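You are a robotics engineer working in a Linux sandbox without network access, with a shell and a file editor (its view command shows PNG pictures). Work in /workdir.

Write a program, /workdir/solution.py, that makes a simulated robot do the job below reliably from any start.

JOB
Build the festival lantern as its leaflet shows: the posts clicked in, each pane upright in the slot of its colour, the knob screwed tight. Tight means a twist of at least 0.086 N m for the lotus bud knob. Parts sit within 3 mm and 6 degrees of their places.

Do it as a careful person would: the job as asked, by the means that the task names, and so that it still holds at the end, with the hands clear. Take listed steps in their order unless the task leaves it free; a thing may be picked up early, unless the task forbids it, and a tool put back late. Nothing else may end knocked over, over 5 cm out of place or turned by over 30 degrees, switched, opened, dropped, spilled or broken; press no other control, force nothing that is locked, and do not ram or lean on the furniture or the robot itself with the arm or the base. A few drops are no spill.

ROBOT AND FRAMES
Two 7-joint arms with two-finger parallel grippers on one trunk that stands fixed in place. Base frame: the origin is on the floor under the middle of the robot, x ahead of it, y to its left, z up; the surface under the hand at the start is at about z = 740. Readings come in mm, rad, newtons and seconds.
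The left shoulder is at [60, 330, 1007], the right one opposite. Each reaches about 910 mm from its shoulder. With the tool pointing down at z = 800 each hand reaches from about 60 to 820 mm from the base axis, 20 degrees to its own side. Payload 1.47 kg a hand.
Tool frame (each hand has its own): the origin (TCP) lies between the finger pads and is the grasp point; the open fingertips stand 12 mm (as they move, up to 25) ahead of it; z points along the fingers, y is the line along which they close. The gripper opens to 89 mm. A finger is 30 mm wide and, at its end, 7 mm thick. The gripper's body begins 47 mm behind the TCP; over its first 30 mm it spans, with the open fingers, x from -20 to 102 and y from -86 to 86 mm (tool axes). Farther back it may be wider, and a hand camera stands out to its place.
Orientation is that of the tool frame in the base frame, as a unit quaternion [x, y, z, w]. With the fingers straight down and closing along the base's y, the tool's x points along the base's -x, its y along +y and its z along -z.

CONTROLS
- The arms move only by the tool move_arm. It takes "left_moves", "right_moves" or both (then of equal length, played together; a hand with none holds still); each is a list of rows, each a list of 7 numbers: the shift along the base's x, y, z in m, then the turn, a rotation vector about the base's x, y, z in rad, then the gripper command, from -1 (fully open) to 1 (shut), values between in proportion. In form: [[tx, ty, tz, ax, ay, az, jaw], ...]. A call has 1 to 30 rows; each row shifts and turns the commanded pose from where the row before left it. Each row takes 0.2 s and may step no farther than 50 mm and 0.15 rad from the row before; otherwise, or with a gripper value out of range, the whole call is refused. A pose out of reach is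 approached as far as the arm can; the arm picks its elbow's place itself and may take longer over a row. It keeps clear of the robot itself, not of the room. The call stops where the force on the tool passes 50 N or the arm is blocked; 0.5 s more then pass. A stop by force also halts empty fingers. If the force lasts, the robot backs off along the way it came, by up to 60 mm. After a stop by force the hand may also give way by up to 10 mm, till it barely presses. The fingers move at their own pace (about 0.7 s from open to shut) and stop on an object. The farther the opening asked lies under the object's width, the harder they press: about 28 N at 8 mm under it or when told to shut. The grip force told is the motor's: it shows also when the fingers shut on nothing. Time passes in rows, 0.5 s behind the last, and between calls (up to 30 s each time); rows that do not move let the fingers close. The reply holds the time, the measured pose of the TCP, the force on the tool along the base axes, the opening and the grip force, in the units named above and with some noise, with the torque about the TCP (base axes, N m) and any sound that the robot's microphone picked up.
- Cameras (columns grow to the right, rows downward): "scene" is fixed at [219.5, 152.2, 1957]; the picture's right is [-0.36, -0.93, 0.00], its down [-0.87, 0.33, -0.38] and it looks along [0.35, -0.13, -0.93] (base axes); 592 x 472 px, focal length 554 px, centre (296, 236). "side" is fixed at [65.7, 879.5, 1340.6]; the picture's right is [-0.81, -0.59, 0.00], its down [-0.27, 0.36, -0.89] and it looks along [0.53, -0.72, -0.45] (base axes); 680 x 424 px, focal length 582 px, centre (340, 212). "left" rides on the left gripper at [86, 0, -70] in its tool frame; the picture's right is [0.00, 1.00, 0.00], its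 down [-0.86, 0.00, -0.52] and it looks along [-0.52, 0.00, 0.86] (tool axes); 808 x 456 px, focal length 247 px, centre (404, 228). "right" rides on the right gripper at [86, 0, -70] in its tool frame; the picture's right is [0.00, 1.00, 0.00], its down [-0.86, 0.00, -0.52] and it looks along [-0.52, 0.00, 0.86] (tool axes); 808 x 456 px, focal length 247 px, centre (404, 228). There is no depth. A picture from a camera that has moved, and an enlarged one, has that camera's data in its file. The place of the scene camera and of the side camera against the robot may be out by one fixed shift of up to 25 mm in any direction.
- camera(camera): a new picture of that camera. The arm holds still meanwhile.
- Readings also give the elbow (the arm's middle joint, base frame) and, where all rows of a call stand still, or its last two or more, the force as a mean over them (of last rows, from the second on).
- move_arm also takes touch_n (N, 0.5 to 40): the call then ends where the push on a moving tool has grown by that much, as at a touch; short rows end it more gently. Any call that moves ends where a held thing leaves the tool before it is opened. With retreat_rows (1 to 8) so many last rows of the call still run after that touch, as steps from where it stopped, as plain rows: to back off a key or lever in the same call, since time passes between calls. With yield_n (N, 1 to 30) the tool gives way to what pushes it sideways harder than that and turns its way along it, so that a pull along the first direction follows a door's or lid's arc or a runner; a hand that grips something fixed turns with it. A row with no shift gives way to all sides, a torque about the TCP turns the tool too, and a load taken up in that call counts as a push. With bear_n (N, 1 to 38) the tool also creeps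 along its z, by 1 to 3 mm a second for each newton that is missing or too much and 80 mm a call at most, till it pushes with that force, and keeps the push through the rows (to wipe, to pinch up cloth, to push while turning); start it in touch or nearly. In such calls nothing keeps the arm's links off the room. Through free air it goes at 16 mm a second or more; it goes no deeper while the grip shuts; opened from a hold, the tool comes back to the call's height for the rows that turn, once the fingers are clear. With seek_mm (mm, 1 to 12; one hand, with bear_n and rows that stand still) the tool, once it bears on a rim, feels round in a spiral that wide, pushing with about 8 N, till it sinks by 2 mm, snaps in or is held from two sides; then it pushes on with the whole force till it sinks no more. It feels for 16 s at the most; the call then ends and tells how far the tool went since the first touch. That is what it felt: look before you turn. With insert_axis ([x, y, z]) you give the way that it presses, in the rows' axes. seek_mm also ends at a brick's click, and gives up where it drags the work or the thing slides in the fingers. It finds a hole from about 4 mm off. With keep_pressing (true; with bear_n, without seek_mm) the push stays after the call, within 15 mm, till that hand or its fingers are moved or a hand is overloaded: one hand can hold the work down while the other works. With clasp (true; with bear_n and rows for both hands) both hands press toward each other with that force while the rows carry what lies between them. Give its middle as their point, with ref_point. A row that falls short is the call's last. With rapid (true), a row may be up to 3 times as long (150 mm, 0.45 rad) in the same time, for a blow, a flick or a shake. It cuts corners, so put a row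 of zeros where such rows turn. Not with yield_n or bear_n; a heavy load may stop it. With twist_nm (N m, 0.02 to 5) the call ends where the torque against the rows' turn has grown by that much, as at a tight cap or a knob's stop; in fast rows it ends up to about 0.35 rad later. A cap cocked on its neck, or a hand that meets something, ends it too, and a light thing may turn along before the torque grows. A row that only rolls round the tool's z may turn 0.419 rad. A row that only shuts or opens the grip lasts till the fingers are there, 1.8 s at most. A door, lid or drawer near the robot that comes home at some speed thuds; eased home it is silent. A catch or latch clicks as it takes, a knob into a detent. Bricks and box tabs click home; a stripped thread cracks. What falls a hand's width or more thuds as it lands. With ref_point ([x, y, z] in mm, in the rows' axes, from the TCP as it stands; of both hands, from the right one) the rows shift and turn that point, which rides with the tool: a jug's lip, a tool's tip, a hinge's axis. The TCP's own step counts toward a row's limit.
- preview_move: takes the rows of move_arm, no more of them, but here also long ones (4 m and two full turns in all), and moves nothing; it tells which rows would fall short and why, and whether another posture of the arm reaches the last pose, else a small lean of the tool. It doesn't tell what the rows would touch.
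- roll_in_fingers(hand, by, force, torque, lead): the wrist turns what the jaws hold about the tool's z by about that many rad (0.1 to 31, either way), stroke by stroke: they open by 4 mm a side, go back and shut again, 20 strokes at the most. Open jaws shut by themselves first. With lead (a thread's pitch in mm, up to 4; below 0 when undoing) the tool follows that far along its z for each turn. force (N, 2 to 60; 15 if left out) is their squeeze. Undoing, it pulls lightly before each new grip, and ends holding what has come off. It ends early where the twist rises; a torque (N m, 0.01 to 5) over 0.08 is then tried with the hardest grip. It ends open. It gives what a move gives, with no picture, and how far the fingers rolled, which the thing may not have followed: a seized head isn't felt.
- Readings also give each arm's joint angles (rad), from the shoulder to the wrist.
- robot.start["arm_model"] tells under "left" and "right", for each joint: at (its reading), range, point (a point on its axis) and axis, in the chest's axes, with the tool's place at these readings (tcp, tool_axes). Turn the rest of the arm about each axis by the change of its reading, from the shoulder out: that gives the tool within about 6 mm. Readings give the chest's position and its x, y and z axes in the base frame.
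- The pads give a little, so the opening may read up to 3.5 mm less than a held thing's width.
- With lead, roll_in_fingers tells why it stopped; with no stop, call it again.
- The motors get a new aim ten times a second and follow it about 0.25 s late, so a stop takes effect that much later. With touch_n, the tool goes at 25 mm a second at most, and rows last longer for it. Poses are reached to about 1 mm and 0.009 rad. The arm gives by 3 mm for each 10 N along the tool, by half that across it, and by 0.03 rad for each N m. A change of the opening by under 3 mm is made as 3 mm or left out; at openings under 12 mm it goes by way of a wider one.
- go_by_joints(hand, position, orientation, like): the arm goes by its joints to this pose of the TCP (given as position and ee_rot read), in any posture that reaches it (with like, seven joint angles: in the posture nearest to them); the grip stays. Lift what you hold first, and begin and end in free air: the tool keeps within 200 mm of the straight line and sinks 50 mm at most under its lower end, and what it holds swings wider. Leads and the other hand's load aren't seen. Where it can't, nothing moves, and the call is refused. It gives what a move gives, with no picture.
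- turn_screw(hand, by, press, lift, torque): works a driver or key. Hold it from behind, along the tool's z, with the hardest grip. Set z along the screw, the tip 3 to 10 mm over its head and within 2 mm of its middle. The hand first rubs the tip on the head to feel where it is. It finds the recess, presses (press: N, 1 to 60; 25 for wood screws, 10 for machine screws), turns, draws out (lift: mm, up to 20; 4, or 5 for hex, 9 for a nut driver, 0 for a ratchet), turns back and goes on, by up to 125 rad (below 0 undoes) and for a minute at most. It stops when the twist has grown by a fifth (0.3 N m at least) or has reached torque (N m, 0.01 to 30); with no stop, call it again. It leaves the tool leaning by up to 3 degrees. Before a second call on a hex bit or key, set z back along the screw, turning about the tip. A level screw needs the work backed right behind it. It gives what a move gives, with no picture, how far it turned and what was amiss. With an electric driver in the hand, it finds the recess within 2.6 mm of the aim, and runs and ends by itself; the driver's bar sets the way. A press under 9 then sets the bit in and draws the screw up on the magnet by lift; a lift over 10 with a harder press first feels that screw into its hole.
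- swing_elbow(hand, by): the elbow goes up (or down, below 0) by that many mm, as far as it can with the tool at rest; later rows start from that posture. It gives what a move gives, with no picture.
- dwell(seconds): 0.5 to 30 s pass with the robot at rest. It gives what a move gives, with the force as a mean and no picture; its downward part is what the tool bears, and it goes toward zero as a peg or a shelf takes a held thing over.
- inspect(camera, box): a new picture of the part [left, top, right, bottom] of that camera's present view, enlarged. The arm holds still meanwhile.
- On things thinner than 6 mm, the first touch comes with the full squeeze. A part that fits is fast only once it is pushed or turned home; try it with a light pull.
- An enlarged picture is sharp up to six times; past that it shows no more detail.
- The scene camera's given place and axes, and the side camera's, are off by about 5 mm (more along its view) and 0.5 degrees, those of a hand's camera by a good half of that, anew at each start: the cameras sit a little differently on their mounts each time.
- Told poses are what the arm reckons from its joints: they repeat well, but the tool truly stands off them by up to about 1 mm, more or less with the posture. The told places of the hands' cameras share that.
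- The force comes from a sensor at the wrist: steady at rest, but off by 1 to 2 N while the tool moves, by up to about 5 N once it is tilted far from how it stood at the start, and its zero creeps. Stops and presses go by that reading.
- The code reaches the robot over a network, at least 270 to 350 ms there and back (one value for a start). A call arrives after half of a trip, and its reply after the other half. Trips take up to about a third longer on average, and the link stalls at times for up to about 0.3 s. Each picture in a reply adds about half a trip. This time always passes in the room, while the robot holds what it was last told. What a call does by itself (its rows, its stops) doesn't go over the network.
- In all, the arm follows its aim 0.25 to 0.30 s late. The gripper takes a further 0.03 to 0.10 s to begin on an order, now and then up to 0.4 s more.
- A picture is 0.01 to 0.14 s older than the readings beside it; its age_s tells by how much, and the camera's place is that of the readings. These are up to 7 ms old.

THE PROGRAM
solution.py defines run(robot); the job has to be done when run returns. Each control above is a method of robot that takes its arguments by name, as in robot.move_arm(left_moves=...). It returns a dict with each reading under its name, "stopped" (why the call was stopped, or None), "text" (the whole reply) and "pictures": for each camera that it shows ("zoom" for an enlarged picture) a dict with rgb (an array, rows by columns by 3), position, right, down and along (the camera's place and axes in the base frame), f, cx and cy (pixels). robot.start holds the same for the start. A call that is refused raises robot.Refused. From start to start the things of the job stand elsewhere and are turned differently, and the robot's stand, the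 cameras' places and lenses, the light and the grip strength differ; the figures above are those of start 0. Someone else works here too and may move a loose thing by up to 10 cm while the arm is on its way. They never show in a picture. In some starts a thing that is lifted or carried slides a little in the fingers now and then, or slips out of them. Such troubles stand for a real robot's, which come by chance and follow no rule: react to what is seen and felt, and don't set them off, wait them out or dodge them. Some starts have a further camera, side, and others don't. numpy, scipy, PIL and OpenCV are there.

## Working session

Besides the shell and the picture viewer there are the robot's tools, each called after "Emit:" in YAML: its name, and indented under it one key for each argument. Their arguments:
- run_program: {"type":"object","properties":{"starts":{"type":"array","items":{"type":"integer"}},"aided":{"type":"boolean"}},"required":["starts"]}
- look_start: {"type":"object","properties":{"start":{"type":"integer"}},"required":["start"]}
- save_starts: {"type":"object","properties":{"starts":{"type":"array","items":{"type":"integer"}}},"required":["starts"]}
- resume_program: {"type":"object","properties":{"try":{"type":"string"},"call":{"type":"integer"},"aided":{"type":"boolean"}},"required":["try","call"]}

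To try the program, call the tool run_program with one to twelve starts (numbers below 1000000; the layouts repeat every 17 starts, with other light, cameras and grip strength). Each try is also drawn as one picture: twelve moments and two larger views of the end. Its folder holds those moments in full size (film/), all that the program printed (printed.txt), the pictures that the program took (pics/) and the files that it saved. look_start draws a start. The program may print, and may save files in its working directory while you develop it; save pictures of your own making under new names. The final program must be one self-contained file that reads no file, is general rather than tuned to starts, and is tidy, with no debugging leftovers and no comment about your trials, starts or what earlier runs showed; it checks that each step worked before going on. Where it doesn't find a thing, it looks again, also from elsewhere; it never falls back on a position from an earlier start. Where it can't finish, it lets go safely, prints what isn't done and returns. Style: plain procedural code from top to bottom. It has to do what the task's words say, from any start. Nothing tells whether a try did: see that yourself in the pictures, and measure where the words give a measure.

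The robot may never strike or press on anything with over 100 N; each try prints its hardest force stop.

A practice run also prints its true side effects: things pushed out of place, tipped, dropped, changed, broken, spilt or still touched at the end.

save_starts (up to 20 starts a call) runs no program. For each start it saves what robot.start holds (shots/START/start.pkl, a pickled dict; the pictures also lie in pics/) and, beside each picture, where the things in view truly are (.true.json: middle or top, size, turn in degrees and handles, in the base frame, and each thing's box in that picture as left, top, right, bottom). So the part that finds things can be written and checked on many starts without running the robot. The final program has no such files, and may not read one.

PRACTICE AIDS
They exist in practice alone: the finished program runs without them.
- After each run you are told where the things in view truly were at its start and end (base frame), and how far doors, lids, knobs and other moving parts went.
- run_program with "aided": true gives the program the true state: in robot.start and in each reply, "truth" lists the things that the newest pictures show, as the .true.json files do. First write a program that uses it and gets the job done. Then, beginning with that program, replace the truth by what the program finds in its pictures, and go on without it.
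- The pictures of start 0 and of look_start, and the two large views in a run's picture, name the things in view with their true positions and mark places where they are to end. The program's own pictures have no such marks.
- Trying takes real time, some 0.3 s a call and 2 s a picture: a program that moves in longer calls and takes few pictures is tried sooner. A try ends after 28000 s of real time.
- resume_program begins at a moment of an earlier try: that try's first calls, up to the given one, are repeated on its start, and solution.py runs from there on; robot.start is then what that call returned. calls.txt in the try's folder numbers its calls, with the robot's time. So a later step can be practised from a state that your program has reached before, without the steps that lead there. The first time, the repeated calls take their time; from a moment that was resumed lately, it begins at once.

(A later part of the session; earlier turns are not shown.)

```bash
cd /workdir && cat src/70_plan.py src/60_move.py
```

```text
# ---------------------------------------------------------------- choosing grips

BACK = 65.0   # how far behind its grip the hand waits and looks

# Where round parts are held: the width there, the height, the lowest that the fingers may come,
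# how deep and how far aside the part lies on the pads, a cost, and the tilts of the tool.
ROUND_GRIPS = {
    "lamp": [(30, 22, 10.5, (22, 13), 0, 0.0, (45, 35, 55, 65)),
             (12, 81, 59, (10,), 0, 3.5, (45, 55, 65))],
    "drum": [(54, 27, 4, (22, 13), 0, 0.0, (0, 20, 35, 50, 62, 72, 90)),
             (54, 46, 4, (7,), 0, 1.0, (30, 35, 40, 45, 50, 58, 65)),
             (14, 55, 51, (3,), -12, 3.0, (40, 45, 50, 58, 65))],
    "post": [(12, 115, 60, (22,), 0, 0.0, (0, 15, 30, 45))],
    "frame": [(32, 18, 9, (22, 13), 0, 0.0, (0, 15, 30, 45, 60))],
    "roof": [(36, 36, 30.5, (22, 13), 0, 0.0, (0, 15, 30, 45, 60))],
}
# The tilts at which the knob is taken where it lies; the first and last can stand it up.
KNOB_TILTS = (-30, 90, -90, 75, -75, 105, -105, -60, 120, -120, -45, 135, 60)


def make_grip(point, yaw, tilt, deep, aside, width, cost):
    """A grip that has a point of the thing on the pads, so deep behind their ends and so aside."""
    axes = tool_axes(yaw * DEG, tilt * DEG)
    return {"pose": (point - axes @ vec(aside, 0, fingertip(width) - deep), axes), "tilt": tilt,
            "width": width, "opening": width + (12 if width < 10 else 15), "cost": cost,
            "places": True}


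def grips_of(kind):
    """The ways to hold a kind of thing, in its own frame, the surest first."""
    grips = []
    if kind == "base":
        for tilt in (0, 30, -30, 45, -45):
            lowest = PLATE + 3 + 15 * math.sin(abs(tilt) * DEG)
            point = carry(SLOTS[0], vec(0, 0, lowest - PLATE))
            grips.append(make_grip(point, 120, tilt, 0, 0, 14.8, abs(tilt) / 100))
    elif kind == "pane":
        for tilt in (0, 15, -15, 30, -30):
            grips.append(make_grip(vec(0, 0, 106), 0, tilt, 17, 0, 5, abs(tilt) / 40))
        grips.append(dict(make_grip(vec(0, 0, 109), 0, 0, 8, 0, 5, 0.9), opening=12.3))
        for tilt, deep in ((20, 15), (35, 15), (50, 15), (65, 12)):
            grips.append(make_grip(vec(0, 0, 98), 90, tilt, deep, 0, 59, 0.6 + tilt / 100))
    elif kind == "knob":
        grips.append(make_grip(20 * UP, 0, 0, 16, 0, 26.6, 0))
        for k, tilt in enumerate(KNOB_TILTS):
            lean = abs(90 - abs(tilt)) * DEG
            deep = 11.1 / (math.sin(lean) + math.cos(lean))
            aside = np.sign(tilt * (90 - abs(tilt))) * (15 - deep)
            grips.append(make_grip(18.4 * UP, 0, tilt, deep, aside, 26.6, 0.1 + 0.03 * k))
    else:
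        yaws = (0, 20, 40) if SHAPES[kind]["fold"] else (0,)
        for width, height, lowest, depths, aside, cost, tilts in ROUND_GRIPS[kind]:
            for tilt, yaw, deep in itertools.product(tilts, yaws, depths):
                if tilt < 40 and deep < depths[0]:
                    continue
                deep = min(deep, width / 2 - 1.5) if tilt == 90 else deep
                floor = lowest + deep * math.cos(tilt * DEG) + (15 + aside) * math.sin(tilt * DEG)
                grips.append(make_grip(max(height, floor) * UP, yaw, tilt, deep, aside, width,
                                       cost + 0.15 * tilts.index(tilt) + 5 / deep))
    return sorted(grips, key=lambda grip: grip["cost"])


def spare_grips(kind):
    """Further ways to hold a thing that has fallen, till the other hand takes it. Low ones are
    best, for they leave the top to that hand."""
    tilts, ways = (-120, -90, -60, 45, 60, 75, 90, 105, 120, 135, 150, 180), []
    width, heights = {"pane": (59, (18, 42, 59, 98)), "post": (12, (15, 40, 65, 90, 115)),
                      "lamp": (30, (16,)), "drum": (54, (16,))}.get(kind, (0, ()))
    for height, tilt in itertools.product(heights, tilts):
        ways.append((height * UP, 90, tilt, 13, width))
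    for height, tilt in itertools.product(heights if kind in ("pane", "post") else (), (-90, 90)):
        ways.append((height * UP, 90, tilt, 1.0 if kind == "pane" else 4.0, width))
    for x, z, slant in grid((-17, 0, 17), (12, 59, 106), (-30, 0, 30)) if kind == "pane" else ():
        ways.append((vec(x, 0, z), 0, slant - heading((np.sign(z - 59), np.sign(x))) / DEG, 15, 5))
    skin, grips = cKDTree(SHAPES[kind]["skin"]), []
    for k, (point, yaw, tilt, deep, width) in enumerate(ways):
        cost = abs(point[2] - 45) / 60 + 2 * (point[2] > 75) + 0.5 / deep + k / 1e4
        grip = dict(make_grip(point, yaw, tilt, deep, 0, width, cost), places=False)
        if hand_gap(skin, grip["pose"], grip["opening"]) > 3:
            grips += [grip, dict(grip, opening=width + 7, cost=cost + 0.8)]
    return sorted(grips, key=lambda grip: grip["cost"])


def backed(tool, distance=BACK):
    return shifted(tool, -distance * tool[1][:, 2])


def best_stance(hand, tree, thing, pose, rise, grip, angles=None):
    """The easiest way to have this grip on a thing at a pose, which may be any of those that look
    alike: its cost and that turn of the thing. There must be room to rise and to back off."""
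    fold, near, tools = thing["shape"]["fold"] or 96, [], []
    for angle in angles or np.arange(fold) * 2 * math.pi / fold:
        tool = compose((pose[0], pose[1] @ spin(angle)), grip["pose"])
        if tool[1][2, 2] < 0.1 and norm(carry(tool, vec(0, 0, -247)) - shoulder(hand)) < 735:
            tips, body = table_gaps(tool, grip["width"])
            near += [(angle, tool)] * bool(tips > 1 and body > 8)
    for angle, tool in (near[k] for k in thinned(len(near), 30)):
        _, lean, roll = split_axes(hand, tool)
        cost = 0.15 * abs(roll) + 0.8 * abs(lean[0]) + 1.5 * max(lean[1], 0)
        if lean[1] < 0.65 and abs(lean[0]) < 1.0:
            tools.append((cost, angle, [tool, shifted(tool, rise * UP), backed(tool)]))
    if not tools:
        return math.inf, 0.0
    joints, strain = postures(hand, [pose for _, _, poses in tools for pose in poses])
    strain, best = strain.reshape(-1, 3).max(1), (math.inf, 0.0)
    costs = np.array([cost for cost, _, _ in tools]) + 1.5 * strain ** 3
    for k in np.argsort(costs):
        if strain[k] > 1 or costs[k] >= best[0]:
            continue
        tool, risen, behind_it = tools[k][2]
        arm = arm_gaps(tree, hand, joints[3 * k:3 * k + 3]).min()
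        gap = hand_gap(tree, tool, grip["opening"]) if arm > 4 else 0
        if gap > 1.5:
            gap = min(gap, hand_gap(tree, tool, grip["width"]), hand_gap(tree, risen, grip["width"]),
                      *(hand_gap(tree, backed(tool, back), grip["opening"]) for back in (30, BACK)))
        if gap > 1.5:
            cost = costs[k] + 0.12 * max(8 - gap, 0) + 0.05 * max(25 - arm, 0)
            best = min(best, (cost, tools[k][1]))
    return best


def best_hop(thing, start, end, known, grips):
    """The cheapest hand and grip that serve at two stations: (cost, hand, grip, turn, turn)."""
    best = (math.inf,)
    for (g, grip), hand in itertools.product(enumerate(grips), HANDS):
        cost, turns = grip["cost"] + 0.8 * thing["failures"].count((hand, grip["cost"])), []
        for station in (start, end):
            key = id(station), hand, g
            if cost >= best[0] or abs(grip["tilt"]) > station["steepest"]:
                break
            if hand not in known:
                known[hand] = obstacles(hand, family(thing), parked=True)
            if key not in known:
                known[key] = best_stance(hand, known[hand], thing, seat_pose(station),
                                         station["rise"], grip)
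            cost += known[key][0]
            turns.append(known[key][1])
        if len(turns) == 2 and cost < best[0]:
            best = cost, hand, grip, *turns
    return best


def free_spots(hand, thing):
    """Two clear spots of the table in easy reach of the hand, away from where the lantern grows."""
    skin = skin_of(known_things(family(thing)))
    spots = grid(range(300, 720, 15), range(-555, 556, 15))
    room = np.minimum(cKDTree(skin[:, :2]).query(spots)[0], norm(spots - SITE[:2]) - 150)
    merit = ((room - thing["shape"]["radius"]).clip(max=110)
             - 0.4 * np.abs(norm(spots - shoulder(hand)[:2]) - 480)
             - 0.1 * np.abs(spots[:, 1] - shoulder(hand)[1]))
    first = spots[merit.argmax()]
    second = spots[(merit - 1000 * (norm(spots - first) < 130)).argmax()]
    return [spot for spot in (first, second)
            if room[(spots == spot).all(1)] > thing["shape"]["radius"] + 15]


def make_station(host, seat, entry, rise, size, short=1.5, foot=0.0, steepest=180):
    """A seat on a host. A part meets it at the height entry and is clear of all at rise. Its own
    mouth is foot over its origin; size is half the joint's width. A touch that comes short of the
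    seat by less than short counts as being in. steepest limits the tilt of the grip."""
    return {"host": host, "seat": seat, "entry": entry, "rise": rise, "size": size, "foot": foot,
            "mouth": entry + foot, "short": short, "steepest": steepest, "poor views": []}


def table_station(pose):
    """A place on the table; a thing is lowered there till it or a finger touches."""
    return make_station(None, pose, 0, 30, 0, 30.0)


def holder_station(holder, seat):
    return make_station(holder, seat, 16.5, 28, 42 if holder == "rack" else 20, 2.0)


def seat_pose(station):
    if station["host"] is None:
        return station["seat"]
    return compose(THINGS[station["host"]]["pose"], station["seat"])


def way_stations(thing):
    """Places where a thing may be put down, to be taken again by another grip."""
    if thing["kind"] in ("pane", "post"):
        holder, seats = ("rack", RACK_SLOTS) if thing["kind"] == "pane" else ("block", BLOCK_HOLES)
        taken = [rider["pose"][0] for rider in riders(holder)]
        return [holder_station(holder, seat) for seat in seats
                if all(norm(carry(THINGS[holder]["pose"], seat[0]) - p) > 15 for p in taken)]
    stations = []
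    for hand, (position, axes) in itertools.product(HANDS, resting_poses(thing["kind"])):
        for spot in free_spots(hand, thing):
            bearing = heading(spot - shoulder(hand)[:2])
            for yaw in (0,) if is_upright((position, axes)) else (1.8, -1.8):
                height = position[2] + 5 * is_upright((position, axes))
                stations.append(table_station((vec(*spot, height), spin(bearing + yaw) @ axes)))
    return stations


def plan_move(thing, goals):
    """The first hop of the cheapest way to one of the goals: (station, hand, grip, turn, turn).
    The station is None where the thing is best passed to the other hand."""
    here, known = make_station(None, thing["pose"], 0, rise_of(thing), 0), {}
    grips = grips_of(thing["kind"])

    def onward(start, hops):
        """The cost of the best way on from a station in so many hops, with its first hop."""
        best = math.inf, None
        for station in goals if hops == 1 else stations:
            cost, *hop = best_hop(thing, start, station, known, grips)
            if hops > 1 and cost < best[0]:
                cost += 1.5 + onward(station, hops - 1)[0]
            if cost < best[0]:
                best = cost, (station, *hop)
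        return best

    best = onward(here, 1)
    if best[0] > 4:
        stations = way_stations(thing)
        best = min(best, onward(here, 2), key=lambda way: way[0])
    if best[0] > 7:
        best = min(best, onward(here, 3), key=lambda way: way[0])
    if best[0] > 7:
        cost, *hop = best_hop(thing, here, here, {}, spare_grips(thing["kind"]))
        best = min(best, (7 + cost, (None, *hop)), key=lambda way: way[0])
    return best[1]


def plan_meeting(thing, on_thing):
    """The pose at which the hand that holds a thing best offers it to the other hand, which is to
    have this pose on the thing. None if there is none."""
    giver, taker = thing["host"], other_hand(thing["host"])
    middle, poses = carry(thing["in hand"], thing["shape"]["middle"]), {giver: []}
    for x, z, yaw, lean, roll in grid((380, 460), (980, 1060), (0.5, 1.0, 1.5), (0.2, 0.6, 1.0, 1.4),
                                      span(2.4, 0.4)):
        axes = tool_axes(-SIDE[giver] * yaw, lean) @ spin(roll)
        poses[giver].append((vec(x, 0, z) - axes @ middle, axes))
    poses[taker] = [compose(pose, compose(thing["in hand"], on_thing)) for pose in poses[giver]]
    costs, balls = 0, []
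    for hand in HANDS:
        joints, strain = postures(hand, poses[hand])
        wrists, pointing = arm_links(hand, joints)[0][:, 4], np.array([p[1] for p in poses[hand]])
        room = arm_gaps(obstacles(hand, [thing], parked=True), hand, joints)
        costs = (costs + 1.5 * strain ** 3 + 0.1 * np.abs(joints[:, 4:]).sum(1)
                 + 3 * (0.7 - joints[:, 5]).clip(0) + 2 * (0.15 - joints[:, 1]).clip(0)
                 + 100 * ((strain > 0.9) | (room < 40) | (pointing[:, 2, 2] > 0)
                          | (SIDE[hand] * wrists[:, 1] < 40) | (wrists[:, 0] < 130)))
        balls.append(arm_balls(hand, joints))
    apart = (norm(balls[0][0][:, :, None] - balls[1][0][:, None])
             - balls[0][1][:, None] - balls[1][1]).min((1, 2))
    costs += 100 * (apart < 40) + 0.01 * (150 - apart).clip(0)
    return poses[giver][costs.argmin()] if costs.min() < 100 else None


def plan_passing(thing, station):
    """How the other hand best takes the held thing: (meeting pose, grip, turn), or None. A grip
    that serves at the station comes first."""
    taker, options = other_hand(thing["host"]), []
    tree, holder = obstacles(taker, [thing], parked=True), cKDTree(gripper_skin(thing["host"]))
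    for grip in grips_of(thing["kind"]):
        cost = best_stance(taker, tree, thing, seat_pose(station), station["rise"], grip)[0]
        serves = cost < math.inf and abs(grip["tilt"]) <= station["steepest"]
        options.append((grip["cost"] + (cost if serves else 30), grip))
    options += [(20 + grip["cost"], grip) for grip in spare_grips(thing["kind"])]
    fold = thing["shape"]["fold"] or 8
    for _, grip in sorted(options, key=lambda pair: pair[0]):
        ways = []
        for angle in np.arange(fold) * 2 * math.pi / fold:
            on_thing = compose((0 * UP, spin(angle)), grip["pose"])
            tool = compose(thing["pose"], on_thing)
            gap = min(hand_gap(holder, backed(tool, back), grip["opening"]) for back in (0, 30, BACK))
            ways += [(gap, angle, on_thing)] * bool(gap > 8)
        for _, angle, on_thing in sorted(ways, key=lambda way: -way[0]):
            meeting = plan_meeting(thing, on_thing)
            if meeting:
                return meeting, grip, angle
    return None


def plan_slide(thing, spot):
    """The hand, grip and turn with which a thing is best slid to a spot, unturned."""
    best, way = (math.inf, None, None, 0.0), straight(thing["pose"], (spot, thing["pose"][1]), 70)
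    for hand in HANDS:
        tree = obstacles(hand, family(thing), parked=True)
        whole = obstacles(hand, parked=True)
        for grip, angle in itertools.product(grips_of(thing["kind"]), np.arange(6) * 60 * DEG):
            cost = grip["cost"] + best_stance(hand, whole, thing, thing["pose"], 0, grip, [angle])[0]
            if cost < best[0]:
                cost += max(best_stance(hand, tree, thing, pose, 0, grip, [angle])[0] for pose in way)
            if cost < best[0]:
                best = cost, hand, grip, angle
    return best[1:]


def rise_of(thing):
    """How far a thing must be drawn straight up to be free."""
    if thing["host"]:
        return thing["station"]["rise"]
    tree, skin = cKDTree(skin_of(known_things([thing]))), skin_of([thing])
    return next((rise for rise in range(12, 200, 10) if load_gap(tree, skin + rise * UP) > 8), 200)


# ---------------------------------------------------------------- moving

def is_gripped(hand, grip):
    """Whether the fingers press on something about as wide as the grip has it."""
    width = STATE[hand + "_width"]
    return STATE[hand + "_grasp_force"] > 3 and max(grip["width"] - 5, 1) < width < grip["width"] + 4


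def still_holds(hand, grip):
    """Whether something still keeps the fingers from the opening asked."""
    return STATE["opening"][hand] + 1.2 < STATE[hand + "_width"] < grip["width"] + 4


def note(reply):
    """Takes in a reply's readings; what a hand holds goes along with it, unless it slipped out."""
    STATE.update({key: value for key, value in reply.items() if key != "pictures"})
    for hand in HANDS:
        for thing in riders(hand):
            set_pose(thing, compose(tool_pose(hand), thing["in hand"]))
            if not still_holds(hand, thing["grip"]):
                thing.update(host=None, lost=True)


def force_on(hand):
    return vec(*STATE[hand + "_contact_force"])


def play(hand, poses, **options):
    """Leads the hand's aim through the poses, a row for each. False if it was stopped."""
    jaw = float(np.clip(1 - 2 * STATE["opening"][hand] / OPEN, -1, 1))
    for first in range(0, len(poses), 30):
        rows = []
        for position, axes in poses[first:first + 30]:
            aim = STATE["aim"][hand]
            rows.append([*((position - aim[0]) / 1000).tolist(),
                         *turn_of(axes @ aim[1].T).round(6).tolist(), jaw])
            STATE["aim"][hand] = position, axes
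        note(STATE["robot"].move_arm(**{hand + "_moves": rows}, **options))
        if STATE["stopped"]:
            STATE["aim"][hand] = tool_pose(hand)
            return False
    return True


def stand_still(hand, rows=1, **options):
    return play(hand, [STATE["aim"][hand]] * rows, **options)


def set_opening(hand, width):
    STATE["opening"][hand] = width
    stand_still(hand)


def straight(start, end, step=40.0):
    """Poses along the straight way between two poses that are turned much alike."""
    rotation = turn_of(end[1] @ start[1].T)
    count = int(max(norm(end[0] - start[0]) / step, norm(rotation) / 0.12)) + 1
    return [(start[0] + t * (end[0] - start[0]), turn(t * rotation) @ start[1])
            for t in np.arange(1, count + 1) / count]


def swept(hand, start, end, step):
    """Poses between any two. The hand goes round the shoulder, and the tool's lean and roll
    change apart, so that neither shoulder nor wrist flips."""
    ends = []
    for pose in (start, end):
        bearing, lean, roll = split_axes(hand, pose)
        ends.append(np.r_[(pose[0] - shoulder(hand)) @ spin(bearing), bearing, lean, roll])
    change = ends[1] - ends[0]
    length = norm(change[:3]) + abs(change[3]) * max(norm(end[:2]) for end in ends)
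    angle = abs(change[3] + change[7]) + norm(change[4:7]) * (1 + 0.5 * abs(change[3]))
    count = int(max(length, 330 * angle, 165 * abs(change[7])) / step) + 1
    return [(shoulder(hand) + spin(p[3]) @ p[:3], spin(p[3]) @ turn(p[4:7]) @ tool_axes(p[7]))
            for p in ends[0] + np.outer(np.arange(1, count + 1) / count, change)]


def go(hand, goal, **options):
    """A short straight move, steered by where the hand really is."""
    now, aim = tool_pose(hand), STATE["aim"][hand]
    end = aim[0] + goal[0] - now[0], goal[1] @ now[1].T @ aim[1]
    return play(hand, straight(aim, end), **options)


def off_goal(hand, goal):
    """How far the hand is from a pose, with its turn taken at an arm of 100 mm."""
    now = tool_pose(hand)
    return max(norm(now[0] - goal[0]), 100 * norm(turn_of(now[1] @ goal[1].T)))


def eased(hand, goal):
    """A goal drawn a little toward the hand: the joints stick, so full corrections overshoot."""
    error = goal[0] - tool_pose(hand)[0]
    return shifted(goal, -np.clip(0.6 * error, -0.35, 0.35))


def go_exactly(hand, goal, within=0.8, **options):
    for _ in range(3):
        if off_goal(hand, goal) > within and not go(hand, eased(hand, goal), **options):
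            return False
    return off_goal(hand, goal) < 3


def clearances(hand, tree, poses, width, load):
    """The room round hand, arm and load at each pose; far below zero where it is out of reach."""
    joints, strain = postures(hand, poses)
    if strain.max() > 1.03:
        return np.full(len(poses), -99.0)
    gaps = arm_gaps(tree, hand, joints)
    for k, pose in enumerate(poses):
        gaps[k] = min(gaps[k], hand_gap(tree, pose, width), *table_gaps(pose, width))
        if len(load):
            points = carry(pose, load)
            gaps[k] = min(gaps[k], load_gap(tree, points), points[:, 2].min() - TABLE)
    return gaps


def raised(hand, pose, height, by_leaning):
    """The pose lifted to a height and, to stay in reach there, drawn in or leant outward."""
    pose = shifted(pose, max(height - pose[0][2], 0) * UP)
    outward = spin(split_axes(hand, pose)[0]) @ vec(1, 0, 0)
    options = [(pose[0], turn(0.08 * k * np.cross(outward, UP)) @ pose[1]) if by_leaning
               else shifted(pose, -15 * k * outward) for k in range(12)]
    return options[np.argmin(np.maximum(postures(hand, options)[1], 0.85))]


def plan_route(hand, goal):
    """The poses to pass on a clear way to the goal, the lowest such way; None without one."""
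    start = tool_pose(hand)
    held = [member for thing in riders(hand) for member in family(thing)]
    load = carry(invert(start), skin_of(held))
    load, tree = load[thinned(len(load), 500)], obstacles(hand, held)
    width = STATE[hand + "_width"] if held else STATE["opening"][hand]
    at_ends = [max(clearances(hand, tree, [pose], width, load)[0], 1) for pose in (start, goal)]
    lowest, best = min(start[0][2], goal[0][2]), (0.0, None)
    for height, by_leaning in [(0, False), *itertools.product(range(860, 1200, 45), (False, True))]:
        if 0 < height < lowest + 15:
            continue
        stops = [raised(hand, pose, height, by_leaning) for pose in (start, goal) if height]
        stops = [start, *stops, goal]
        poses = [pose for a, b in zip(stops, stops[1:]) for pose in swept(hand, a, b, 14)]
        positions = np.array([pose[0] for pose in poses])
        wanted = np.min([0.75 * gap + 0.12 * norm(positions - end[0])
                         for gap, end in zip(at_ends, (start, goal))], axis=0).clip(max=22)
        share = (clearances(hand, tree, poses, width, load) / wanted).min()
        if share >= 1:
            return stops[1:]
        best = max(best, (share, stops[1:]), key=lambda pair: pair[0])
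    return best[1] if best[0] > 0.4 else None


def follow_route(hand, goal):
    """Takes the hand to a pose by a clear way. False if it did not get there."""
    stops = plan_route(hand, goal)
    if stops is None:
        return False
    poses = []
    for start, end in zip([STATE["aim"][hand]] + stops, stops):
        poses += swept(hand, start, end, 40) + [end]
    if not play(hand, poses):
        return False
    if off_goal(hand, goal) > 4:
        STATE["aim"][hand] = tool_pose(hand)
    return go_exactly(hand, goal, 1.5)


def parking_pose(hand):
    return vec(420, SIDE[hand] * 700, 1040), tool_axes(SIDE[hand] * 0.8)


def drift(hand):
    """How far each joint is from the elbow-up posture that the plans count on."""
    return np.abs(postures(hand, [tool_pose(hand)])[0][0] - STATE[hand + "_joint angles"])


def is_wound_up(hand):
    """Whether shoulder or wrist have turned over, or the wrist is so straight that it may."""
    off = drift(hand)
    return off[0] > 0.9 or off[4] > 1.2 or STATE[hand + "_joint angles"][5] < 0.3


def park(hand):
    """Takes the hand out of the way of the other and of the cameras, and unwinds its arm."""
    goal = parking_pose(hand)
    if off_goal(hand, goal) > 10 and not follow_route(hand, goal) and STATE["stopped"]:
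        return False
    if norm(tool_pose(hand)[0] - goal[0]) < 200 and (drift(hand).max() > 0.4
                                                     or off_goal(hand, goal) > 10):
        go_by_joints(hand, goal)
    return off_goal(hand, goal) < 10


def travel(hand, goal):
    """Takes the hand to a pose, by way of its parking place where the arm must be unwound."""
    if not riders(hand) and norm(goal[0] - tool_pose(hand)[0]) > 100 and is_wound_up(hand):
        park(hand)
    if follow_route(hand, goal):
        return True
    return (not STATE["stopped"] and is_wound_up(hand) and park(hand)
            and follow_route(hand, goal))


def go_by_joints(hand, goal):
    """Brings the arm to a pose in free air, in the elbow-up posture."""
    like = postures(hand, [goal])[0][0]
    try:
        note(STATE["robot"].go_by_joints(
            hand=hand, position=goal[0].tolist(), like=like.tolist(),
            orientation=Rotation.from_matrix(goal[1]).as_quat().tolist()))
    except STATE["robot"].Refused:
        return False
    STATE["aim"][hand] = tool_pose(hand)
    return off_goal(hand, goal) < 10


def take_stock(robot):
    """Sets up the state from the robot's start."""
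    STATE.clear()
    THINGS.clear()
    draw_shapes()
    note(robot.start)
    read_arm_model(robot.start)
    STATE.update({"robot": robot, "gains": {}, "opening": dict.fromkeys(HANDS, OPEN),
                  "aim": {hand: tool_pose(hand) for hand in HANDS},
                  "mounts": dict.fromkeys(robot.start["pictures"], ORIGIN)})
    STATE["first views"] = {camera: make_view(camera, picture)
                            for camera, picture in robot.start["pictures"].items()}
```

```bash
cd /workdir && cat src/55_survey.py src/50_find.py
```

```text
# ---------------------------------------------------------------- the survey

BLOCK_HOLES = [(hole, LEVEL) for hole in grid((-40, 0, 40), (-20, 20), [5])]
RACK_SLOTS = [(vec(0, 35 * k - 87.5, 6), LEVEL) for k in range(6)]
SOCKETS = [(corner, LEVEL) for corner in ring_of(POST_RING, PLATE)]
SLOTS = [(spin((60 * k + 30) * DEG) @ vec(SLOT_RING, 0, PLATE), spin((60 * k + 120) * DEG))
         for k in range(6)]


def fixed_cameras():
    return [camera for camera in ("scene", "side") if camera in STATE["mounts"]]


def loose_things():
    return [thing for thing in THINGS.values() if thing["host"] is None]


def list_things():
    for kind in ("leaflet", "base", "roof", "frame", "rack", "block", "drum", "lamp", "knob"):
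        add_thing(kind, kind)
    for k, (hole, slot) in enumerate(zip(BLOCK_HOLES, RACK_SLOTS)):
        for kind, holder, seat in (("post", "block", hole), ("pane", "rack", slot)):
            thing = add_thing(f"{kind} {k + 1}", kind, seat, holder)
            thing["station"] = holder_station(holder, seat)


def lookouts():
    """Views to search in, one after the other: the fixed cameras, then the hands from above."""
    for camera in fixed_cameras():
        yield photo(camera)
    for hand in HANDS:
        park(hand)
    for camera in fixed_cameras():
        yield photo(camera)
    for hand in HANDS:
        for x, y in ((480, 120), (640, 120), (640, 400), (400, 400)):
            if travel(hand, (vec(x, SIDE[hand] * y, 1090), tool_axes(0, 0.5))):
                yield photo(hand)
        park(hand)


def find_lost():
    """Searches for all that is lost, from one place after another."""
    views = lookouts()
    while any(thing["lost"] for thing in loose_things()):
        view = next(views, None)
        if view is None:
            return False
        for thing in loose_things():
            if thing["lost"]:
                find(thing, view)
    return True


def fit_seated(thing, station, views):
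    """Fits a thing that should be at a station, and what carries it. False if it is not there.
    The knob may be anywhere up its thread."""
    fold, fits = thing["shape"]["fold"], []
    turned = heading((seat_pose(station)[1].T @ thing["pose"][1])[:, 0])
    turned -= wrap(turned, 2 * math.pi / fold) if fold else 0
    for gap in (0, 2, 4, 6) if thing["kind"] == "knob" else (0,):
        set_pose(thing, compose(seat_pose(station), (gap * UP, spin(turned))))
        thing.update(host=station["host"], station=station, lost=False)
        if thing["kind"] == "pane":
            find_lean(thing, views)
        thing["host"] = None
        fit(views, [resting(root_of(THINGS[station["host"]]), 2.0), in_holder(thing)])
        fits.append((evidence([thing], views)[0], thing["pose"]))
    set_pose(thing, max(fits, key=lambda pair: pair[0])[1])
    there = borne_out([thing], views)
    thing.update(host=station["host"] if there else None, lost=not there)
    if there:
        level_out(root_of(thing))
    return there


def level_out(thing):
    """Sets a thing and its riders to the heights at which they must rest, if they are near them.
    The arm knows heights better than pictures tell them."""
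    rest = seat_pose(thing["station"]) if thing["host"] else at_rest(thing, thing["pose"])
    drop = thing["pose"][0][2] - rest[0][2]
    if abs(drop) < 1.5:
        set_pose(thing, shifted(thing["pose"], -drop * UP))
    for rider in riders(thing["name"]):
        level_out(rider)


def share_in_sight(view, things):
    """How much of what the view could show of the things is not hidden by anything else."""
    clear = dict(view, grippers={}, balls=np.zeros((0, 4)), alone=True)
    return len(edges_in_sight(view, things, 9999)[0]) / max(
        len(edges_in_sight(clear, things, 9999)[0]), 1) * in_picture(view, skin_of(things)).mean()


def refresh(reach=5.0, least=5.0):
    """Checks in the scene camera that the loose things in sight still are where they were."""
    view = photo("scene")
    for thing in loose_things():
        if thing["lost"] or is_askew(thing) or share_in_sight(view, family(thing)) < 0.7:
            continue
        before = thing["pose"]
        if not settle_on(thing, view, [before], reach, 0.03):
            close = photo("scene", room_round(family(thing), 20))
            if not (close and settle_on(thing, close, [before], reach, 0.03)):
                find(thing, view, middle_of(thing), 140)
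        if norm(thing["pose"][0] - before[0]) < least:
            set_pose(thing, before)


def sight_base(camera):
    """The base's pose as a camera shows it, free in every way, with the weights of that pose."""
    base = THINGS["base"]
    start, view = base["pose"], photo(camera, room_round([base], 30))
    if view is None or share_in_sight(view, [base]) < 0.4:
        return []
    search(base, [view], 35, 0.1)
    found, best, sighting = base["pose"], 0.0, []
    for depth in span(8 if camera in HANDS else 24, 4 if camera in HANDS else 12):
        set_pose(base, shifted(found, depth * unit(found[0] - view["told"][0])))
        spread = fit([view], [(base, base["pose"][0], freedom([15] * 3, [1.0] * 3))],
                     (3, 2.5, 1.5, 1.0, 0.7, 0.7, 0.7))
        spread += np.linalg.inv(freedom([0.4] * 3, [0.1] * 3))
        share = evidence([base], [view])[0]
        if share > best and borne_out([base], [view]):
            best, sighting = share, [(view, compose(invert(eye_of(view)), base["pose"]),
                                      np.linalg.cholesky(np.linalg.inv(spread)).T)]
    set_pose(base, start)
    return sighting


def solve_mounts(sightings):
    """Sets how each camera really sits, so that all sightings agree on one base on the table."""
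    cameras, base = list(STATE["mounts"]), THINGS["base"]
    slack = np.concatenate([[3 if camera in HANDS else 15] * 3 + [0.4 * DEG] * 3
                            for camera in cameras])

    def unpack(numbers):
        mounts = {camera: (six[:3], turn(six[3:]))
                  for camera, six in zip(cameras, (numbers[3:] * slack).reshape(-1, 6))}
        return (vec(*numbers[:2], TABLE), spin(numbers[2] * DEG)), mounts

    def misfits(numbers):
        (position, axes), mounts = unpack(numbers)
        rows = [numbers[3:]]
        for view, seen, weights in sightings:
            pose = compose(compose(view["told"], mounts[view["camera"]]), seen)
            rows.append(weights @ np.r_[pose[0] - position, turn_of(pose[1] @ axes.T)])
        return np.concatenate(rows)

    first = np.r_[base["pose"][0][:2], heading(base["pose"][1][:, 0]) / DEG, 0 * slack]
    solution = least_squares(misfits, first, loss="soft_l1", f_scale=2)
    if (np.abs(solution.fun[len(slack):]).reshape(-1, 6).max(1) > 5).sum() > 2:
        return False
    pose, STATE["mounts"] = unpack(solution.x)
    shift = (pose[0] - base["pose"][0]) * (1, 1, 0)
    for thing in loose_things():
        set_pose(thing, shifted(thing["pose"], shift))
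    set_pose(base, pose)
    return True


def calibrate():
    """Looks at the base with every camera, the hands' from several sides, to learn their mounts."""
    sightings = [sighting for camera in fixed_cameras() for sighting in sight_base(camera)]
    for hand in HANDS:
        toward = (THINGS["base"]["pose"][0] - shoulder(hand)) * (1, 1, 0)
        bearing, count = heading(toward), len(sightings)
        for lean, roll, height in ((0.1, 1.3, 205), (0.7, 0, 190), (0.1, -1.3, 205), (0, 0, 190)):
            spot = shoulder(hand) + unit(toward) * min(norm(toward) - 15, 640 + 120 * lean)
            axes = tool_axes(bearing, lean) @ spin(roll)
            if travel(hand, (vec(*spot[:2], TABLE + height), axes)):
                sightings += sight_base(hand)
        park(hand)
        if len(sightings) < count + 3:
            return False
    return solve_mounts(sightings)


def read_colours():
    """Tells the panes' colours, and the colours of the base's slots."""
    panes, rack, base = of_kind("pane"), THINGS["rack"], THINGS["base"]
    views = [photo(camera, room_round(panes, 10)) for camera in fixed_cameras()]
    views = [view for view in views if view]
    settle_on(rack, views[0], [rack["pose"]], 8, 0.03)
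    for pane in panes:
        find_lean(pane, views[:1])
    fit(views, [in_holder(pane) for pane in panes], (4, 2.5, 1.5, 1.0))
    bar = grid(range(-26, 27, 2), (-1, 0, 1), [118])
    for pane, colour in zip(panes, sort_colours([carry(p["pose"], bar) for p in panes], views)):
        pane["colour"] = colour
    view = photo("scene", room_round([base], 10))
    fit([view], [resting(base)])
    rails = grid(range(-24, 25, 2), (-5.2, 5.2), [11.8])
    patches = [carry(compose(base["pose"], slot), rails) for slot in SLOTS]
    STATE["slots"] = dict(zip(sort_colours(patches, [view]), SLOTS))


def in_holder(thing):
    """A part that stands in a hole or slot with some play, as fit takes it."""
    shifts, turns = {"pane": ([2.5, 0.7, 0.3], [1.5, 0.3, 1.2]),
                     "knob": ([1.5, 1.5, 2.0], [1.0, 1.0, 0.01]),
                     }.get(thing["kind"], ([0.7, 0.7, 0.3], [2.0, 2.0, 0.01]))
    return thing, thing["pose"][0], freedom(shifts, turns, thing["pose"][1])


def find_lean(pane, views):
    """Sets a pane's foot on the middle line of its slot and leans it as the views show it best."""
    foot, axes = seat_pose(pane["station"])
    along = np.clip((pane["pose"][0] - foot) @ axes[:, 0], -9, 9)
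    foot, axes = foot + along * axes[:, 0], axes @ spin(0 if axes[:, 0] @ pane["pose"][1][:, 0] > 0
                                                        else math.pi)
    set_pose(pane, (foot, axes))
    turns = np.outer(span(8 * DEG, 0.5 * DEG), axes[:, 0])
    scores = sum(sweep(pane, view, np.zeros((1, 3)), turns, 1.0, 200, 250) for view in views)
    set_pose(pane, (foot, turn(turns[scores.argmax()]) @ axes))


def mean_leans(panes, take_views):
    """Leans the panes as three looks show them on average, for a free pane may be rocking."""
    ups = np.zeros((len(panes), 3))
    for _ in range(3):
        views = take_views()
        fit(views, [resting(THINGS["base"], 1.5)])
        for up, pane in zip(ups, panes):
            find_lean(pane, views)
        fit(views, [resting(THINGS["base"], 0.1)] + [in_holder(pane) for pane in panes])
        ups += [pane["pose"][1][:, 2] for pane in panes]
    for up, pane in zip(ups, panes):
        foot, axes = pane["pose"]
        set_pose(pane, (foot, align(axes[:, 2], unit(up)) @ axes))
    level_out(THINGS["base"])


def look_over_panes():
    """Measures from right above the open lantern how its panes lean. False if it can't."""
    base = THINGS["base"]
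    hand = min(HANDS, key=lambda hand: norm(tool_pose(hand)[0] - base["pose"][0]))
    axes = tool_axes(heading(base["pose"][0] - shoulder(hand)), 0.54)
    STATE["opening"][hand] = OPEN
    if not (park(other_hand(hand))
            and travel(hand, (base["pose"][0] + 340 * UP - axes @ vec(86, 0, -70), axes))):
        return False
    mean_leans(of_kind("pane"), lambda: [photo(hand, room_round(family(base), 10))])
    return True


def lean_of(thing):
    return math.acos(min(thing["pose"][1][2, 2], 1))


def survey():
    """Finds everything and learns how the cameras sit."""
    list_things()
    for _ in range(3):
        if not find_lost():
            return False
        if calibrate():
            refresh(12, 0)
            read_colours()
            return True
        for thing in THINGS.values():
            thing["lost"] = True
    return False


# ---------------------------------------------------------------- finding things

def lying(height, tilt):
    """A pose on the table with z nearly along x."""
    return vec(0, 0, TABLE + height), turn(vec(0, math.pi / 2 + tilt * DEG, 0))


def resting_poses(kind):
    """The ways in which a thing may rest on the table."""
    standing = vec(0, 0, TABLE), LEVEL
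    return {"knob": [lying(12, -3.8), standing], "post": [lying(6, 0)],
            "lamp": [standing, lying(15, 0)], "drum": [standing, lying(27, 0)],
            "pane": [(vec(0, 0, TABLE + 2.5), lying(0, 0)[1] @ spin(math.pi / 2))],
            }.get(kind, [standing])


def place_middle(thing, pose, spot):
    """Puts the thing at the pose, shifted till its middle is over the spot."""
    middle = carry(pose, thing["shape"]["middle"])
    set_pose(thing, shifted(pose, vec(spot[0] - middle[0], spot[1] - middle[1], 0)))


def at_rest(thing, pose):
    """The nearest pose to this one in which the thing rests on the table."""
    rest = max(resting_poses(thing["kind"]), key=lambda rest: -abs(rest[1][2, 2] - pose[1][2, 2]))
    up = pose[1][2]
    if is_upright(rest):
        level = UP
    elif thing["shape"]["fold"]:
        level = np.sign(up[1]) * vec(0, 1, 0)
    else:
        level = unit(up * (1, 1, 0)) * math.sqrt(1 - rest[1][2, 2] ** 2) + rest[1][2, 2] * UP
    return vec(*pose[0][:2], rest[0][2]), pose[1] @ align(level, up)


def is_askew(thing):
    """Whether a loose thing leans or lies on something, and so is not at rest on the table."""
    skin = thing["shape"]["skin"]
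    off = carry(at_rest(thing, thing["pose"]), skin) - carry(thing["pose"], skin)
    return thing["host"] is None and norm(off).max() > 3.5


def unexplained(view, things):
    """The view with the arms, the known things and all beyond the table painted over as wood."""
    table = project(view, grid(range(210, 1091, 20), range(-670, 671, 20), [TABLE]))
    bare = np.zeros(view["rgb"].shape[:2], np.uint8)
    cv2.fillConvexPoly(bare, cv2.convexHull(table.clip(-9999, 9999).astype(np.int32)), 1)
    around = unit(grid(*[(-1, -0.4, 0.4, 1)] * 3))
    for cloud in ([skin_of([thing]) for thing in known_things(things)]
                  + [ball[:3] + ball[3] * around for ball in view["balls"]]):
        cloud = cloud[pixel_size(view, cloud) * view["f"] > 25]
        if len(cloud):
            hull = cv2.convexHull(project(view, cloud).round().astype(np.int32))
            cv2.fillConvexPoly(bare, hull, 0)
            cv2.polylines(bare, [hull], True, 0, 3)
    rgb = np.where(bare[..., None], view["rgb"], np.float32([130, 98, 66]))
    return dict(view, rgb=rgb, maps={}, grippers={}, balls=np.zeros((0, 4)), alone=True)


def candidates(thing, view, pose, near, reach):
    """Poses like this one, within reach of a spot, at which the view has the thing's colours."""
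    shape = thing["shape"]
    step = float(np.clip(shape["radius"] / 9, 5, 20))
    spots = grid(np.arange(220, 1080, step), np.arange(-670, 670, step), [TABLE])
    spots = spots[(norm(spots[:, :2] - near[:2]) < reach) & in_picture(view, spots)]
    if not len(spots):
        return []
    centre = spots[norm(spots - spots.mean(0)).argmin()]
    place_middle(thing, pose, centre)
    pose, middle = thing["pose"], middle_of(thing)
    rough = sweep(thing, view, spots - centre, [0 * UP], step, 30)[0]
    spots = spots[np.argsort(-rough)[:1500]]
    fold = shape["fold"] if is_upright(pose) else 1
    yaws = span(math.pi / fold, max(2 * step / shape["radius"], 0.2))[1:] if fold else [0.0]
    if thing["kind"] == "leaflet":
        yaws = span(0.8, 0.1)
    scores = sweep(thing, view, spots - centre, np.outer(yaws, UP), step / 2, 100)
    best, poses = scores.max(0), []
    while len(poses) < 3 and best.max() > max(0.12, 0.6 * scores.max()):
        k = best.argmax()
        poses.append(shifted(pivoted(pose, spin(yaws[scores[:, k].argmax()]), middle),
                             spots[k] - centre))
        best[norm(spots - spots[k]) < 0.8 * shape["radius"]] = 0
    return poses


def borne_out(things, views):
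    edges, colours, count = evidence(things, views)
    return count >= 20 and edges > 0.45 and colours > 0.25 and edges + colours > 0.9


def merit_of(thing, views):
    """How well the views agree with a thing as it is posed, for choosing between poses."""
    still = np.zeros((1, 3))
    return evidence(firm_family(thing), views)[0] + np.mean(
        [sweep(thing, view, still, still, 1.0, 150, 250) for view in views])


def settle_on(thing, view, poses, reach, swing):
    """Fits a resting thing from each of these poses, the likeliest first. Keeps the best fit if
    the view bears it out."""
    members, start, scored = family(thing), thing["pose"], []
    for pose in poses:
        set_pose(thing, at_rest(thing, pose))
        search(thing, [view], reach, swing)
        fit([view], [resting(thing)])
        scored.append((merit_of(thing, [view]) - 0.03 * bool(scored), thing["pose"], view["error"]))
    _, pose, view["error"] = max(scored, key=lambda row: row[0])
    set_pose(thing, pose)
    if not (borne_out(members, [view]) or borne_out(firm_family(thing), [view])):
        set_pose(thing, start)
        return False
    for member in members:
        member["lost"] = False
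    return True


def settle_anyhow(thing, view):
    """Fits a thing that is about where it is posed, but may stand or lie in any way."""
    rests, start = resting_poses(thing["kind"]), thing["pose"]
    if len(rests) == 1 and is_upright(rests[0]):
        return settle_on(thing, view, [start], 10, 0.1)
    eye, poses = eye_of(view)[0], [start]
    ray = middle_of(thing) - eye
    for position, axes in rests:
        height = carry((position, axes), thing["shape"]["middle"])[2]
        for yaw in np.arange(1 if is_upright((position, axes)) else 4) * math.pi / 2:
            place_middle(thing, (position, spin(yaw) @ axes),
                         eye + ray * (height - eye[2]) / min(ray[2], -1))
            poses.append(thing["pose"])
    set_pose(thing, start)
    return settle_on(thing, view, poses, 12, 0.85)


def find(thing, view, near=ORIGIN[0], reach=2000.0):
    """Looks for a thing on all the table that the view shows, then closely at likely spots."""
    start, scored = thing["pose"], []
    blank = unexplained(view, family(thing))
    for rest in resting_poses(thing["kind"]):
        rest = rest[0], spin(heading(start[1][:, 0]) * is_upright(rest)) @ rest[1]
        for pose in candidates(thing, blank, rest, near, reach):
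            set_pose(thing, pose)
            scored.append((search(thing, [view], thing["shape"]["radius"] / 3, 0.2),
                           thing["pose"]))
    for score, pose in sorted(scored, key=lambda pair: -pair[0])[:3]:
        set_pose(thing, pose)
        close = photo(view["camera"], room_round(family(thing), 20)) if score > 0.3 else None
        if close and settle_anyhow(thing, close):
            return True
    set_pose(thing, start)
    return False


def sort_colours(patches, views):
    """Gives each patch of points one of the panes' six colours."""
    costs = np.zeros((len(patches), 6))
    for row, points in zip(costs, patches):
        rgb = [sample(view["rgb"], project(view, points[in_sight(view, points, known_things())]))
               for view in views]
        tints = chroma(np.vstack(rgb))
        if len(tints):
            row += [np.percentile(colour_distance(tints, colour), 35) for colour in PANE_ORDER]
    return [PANE_ORDER[k] for k in linear_sum_assignment(costs)[1]]
```

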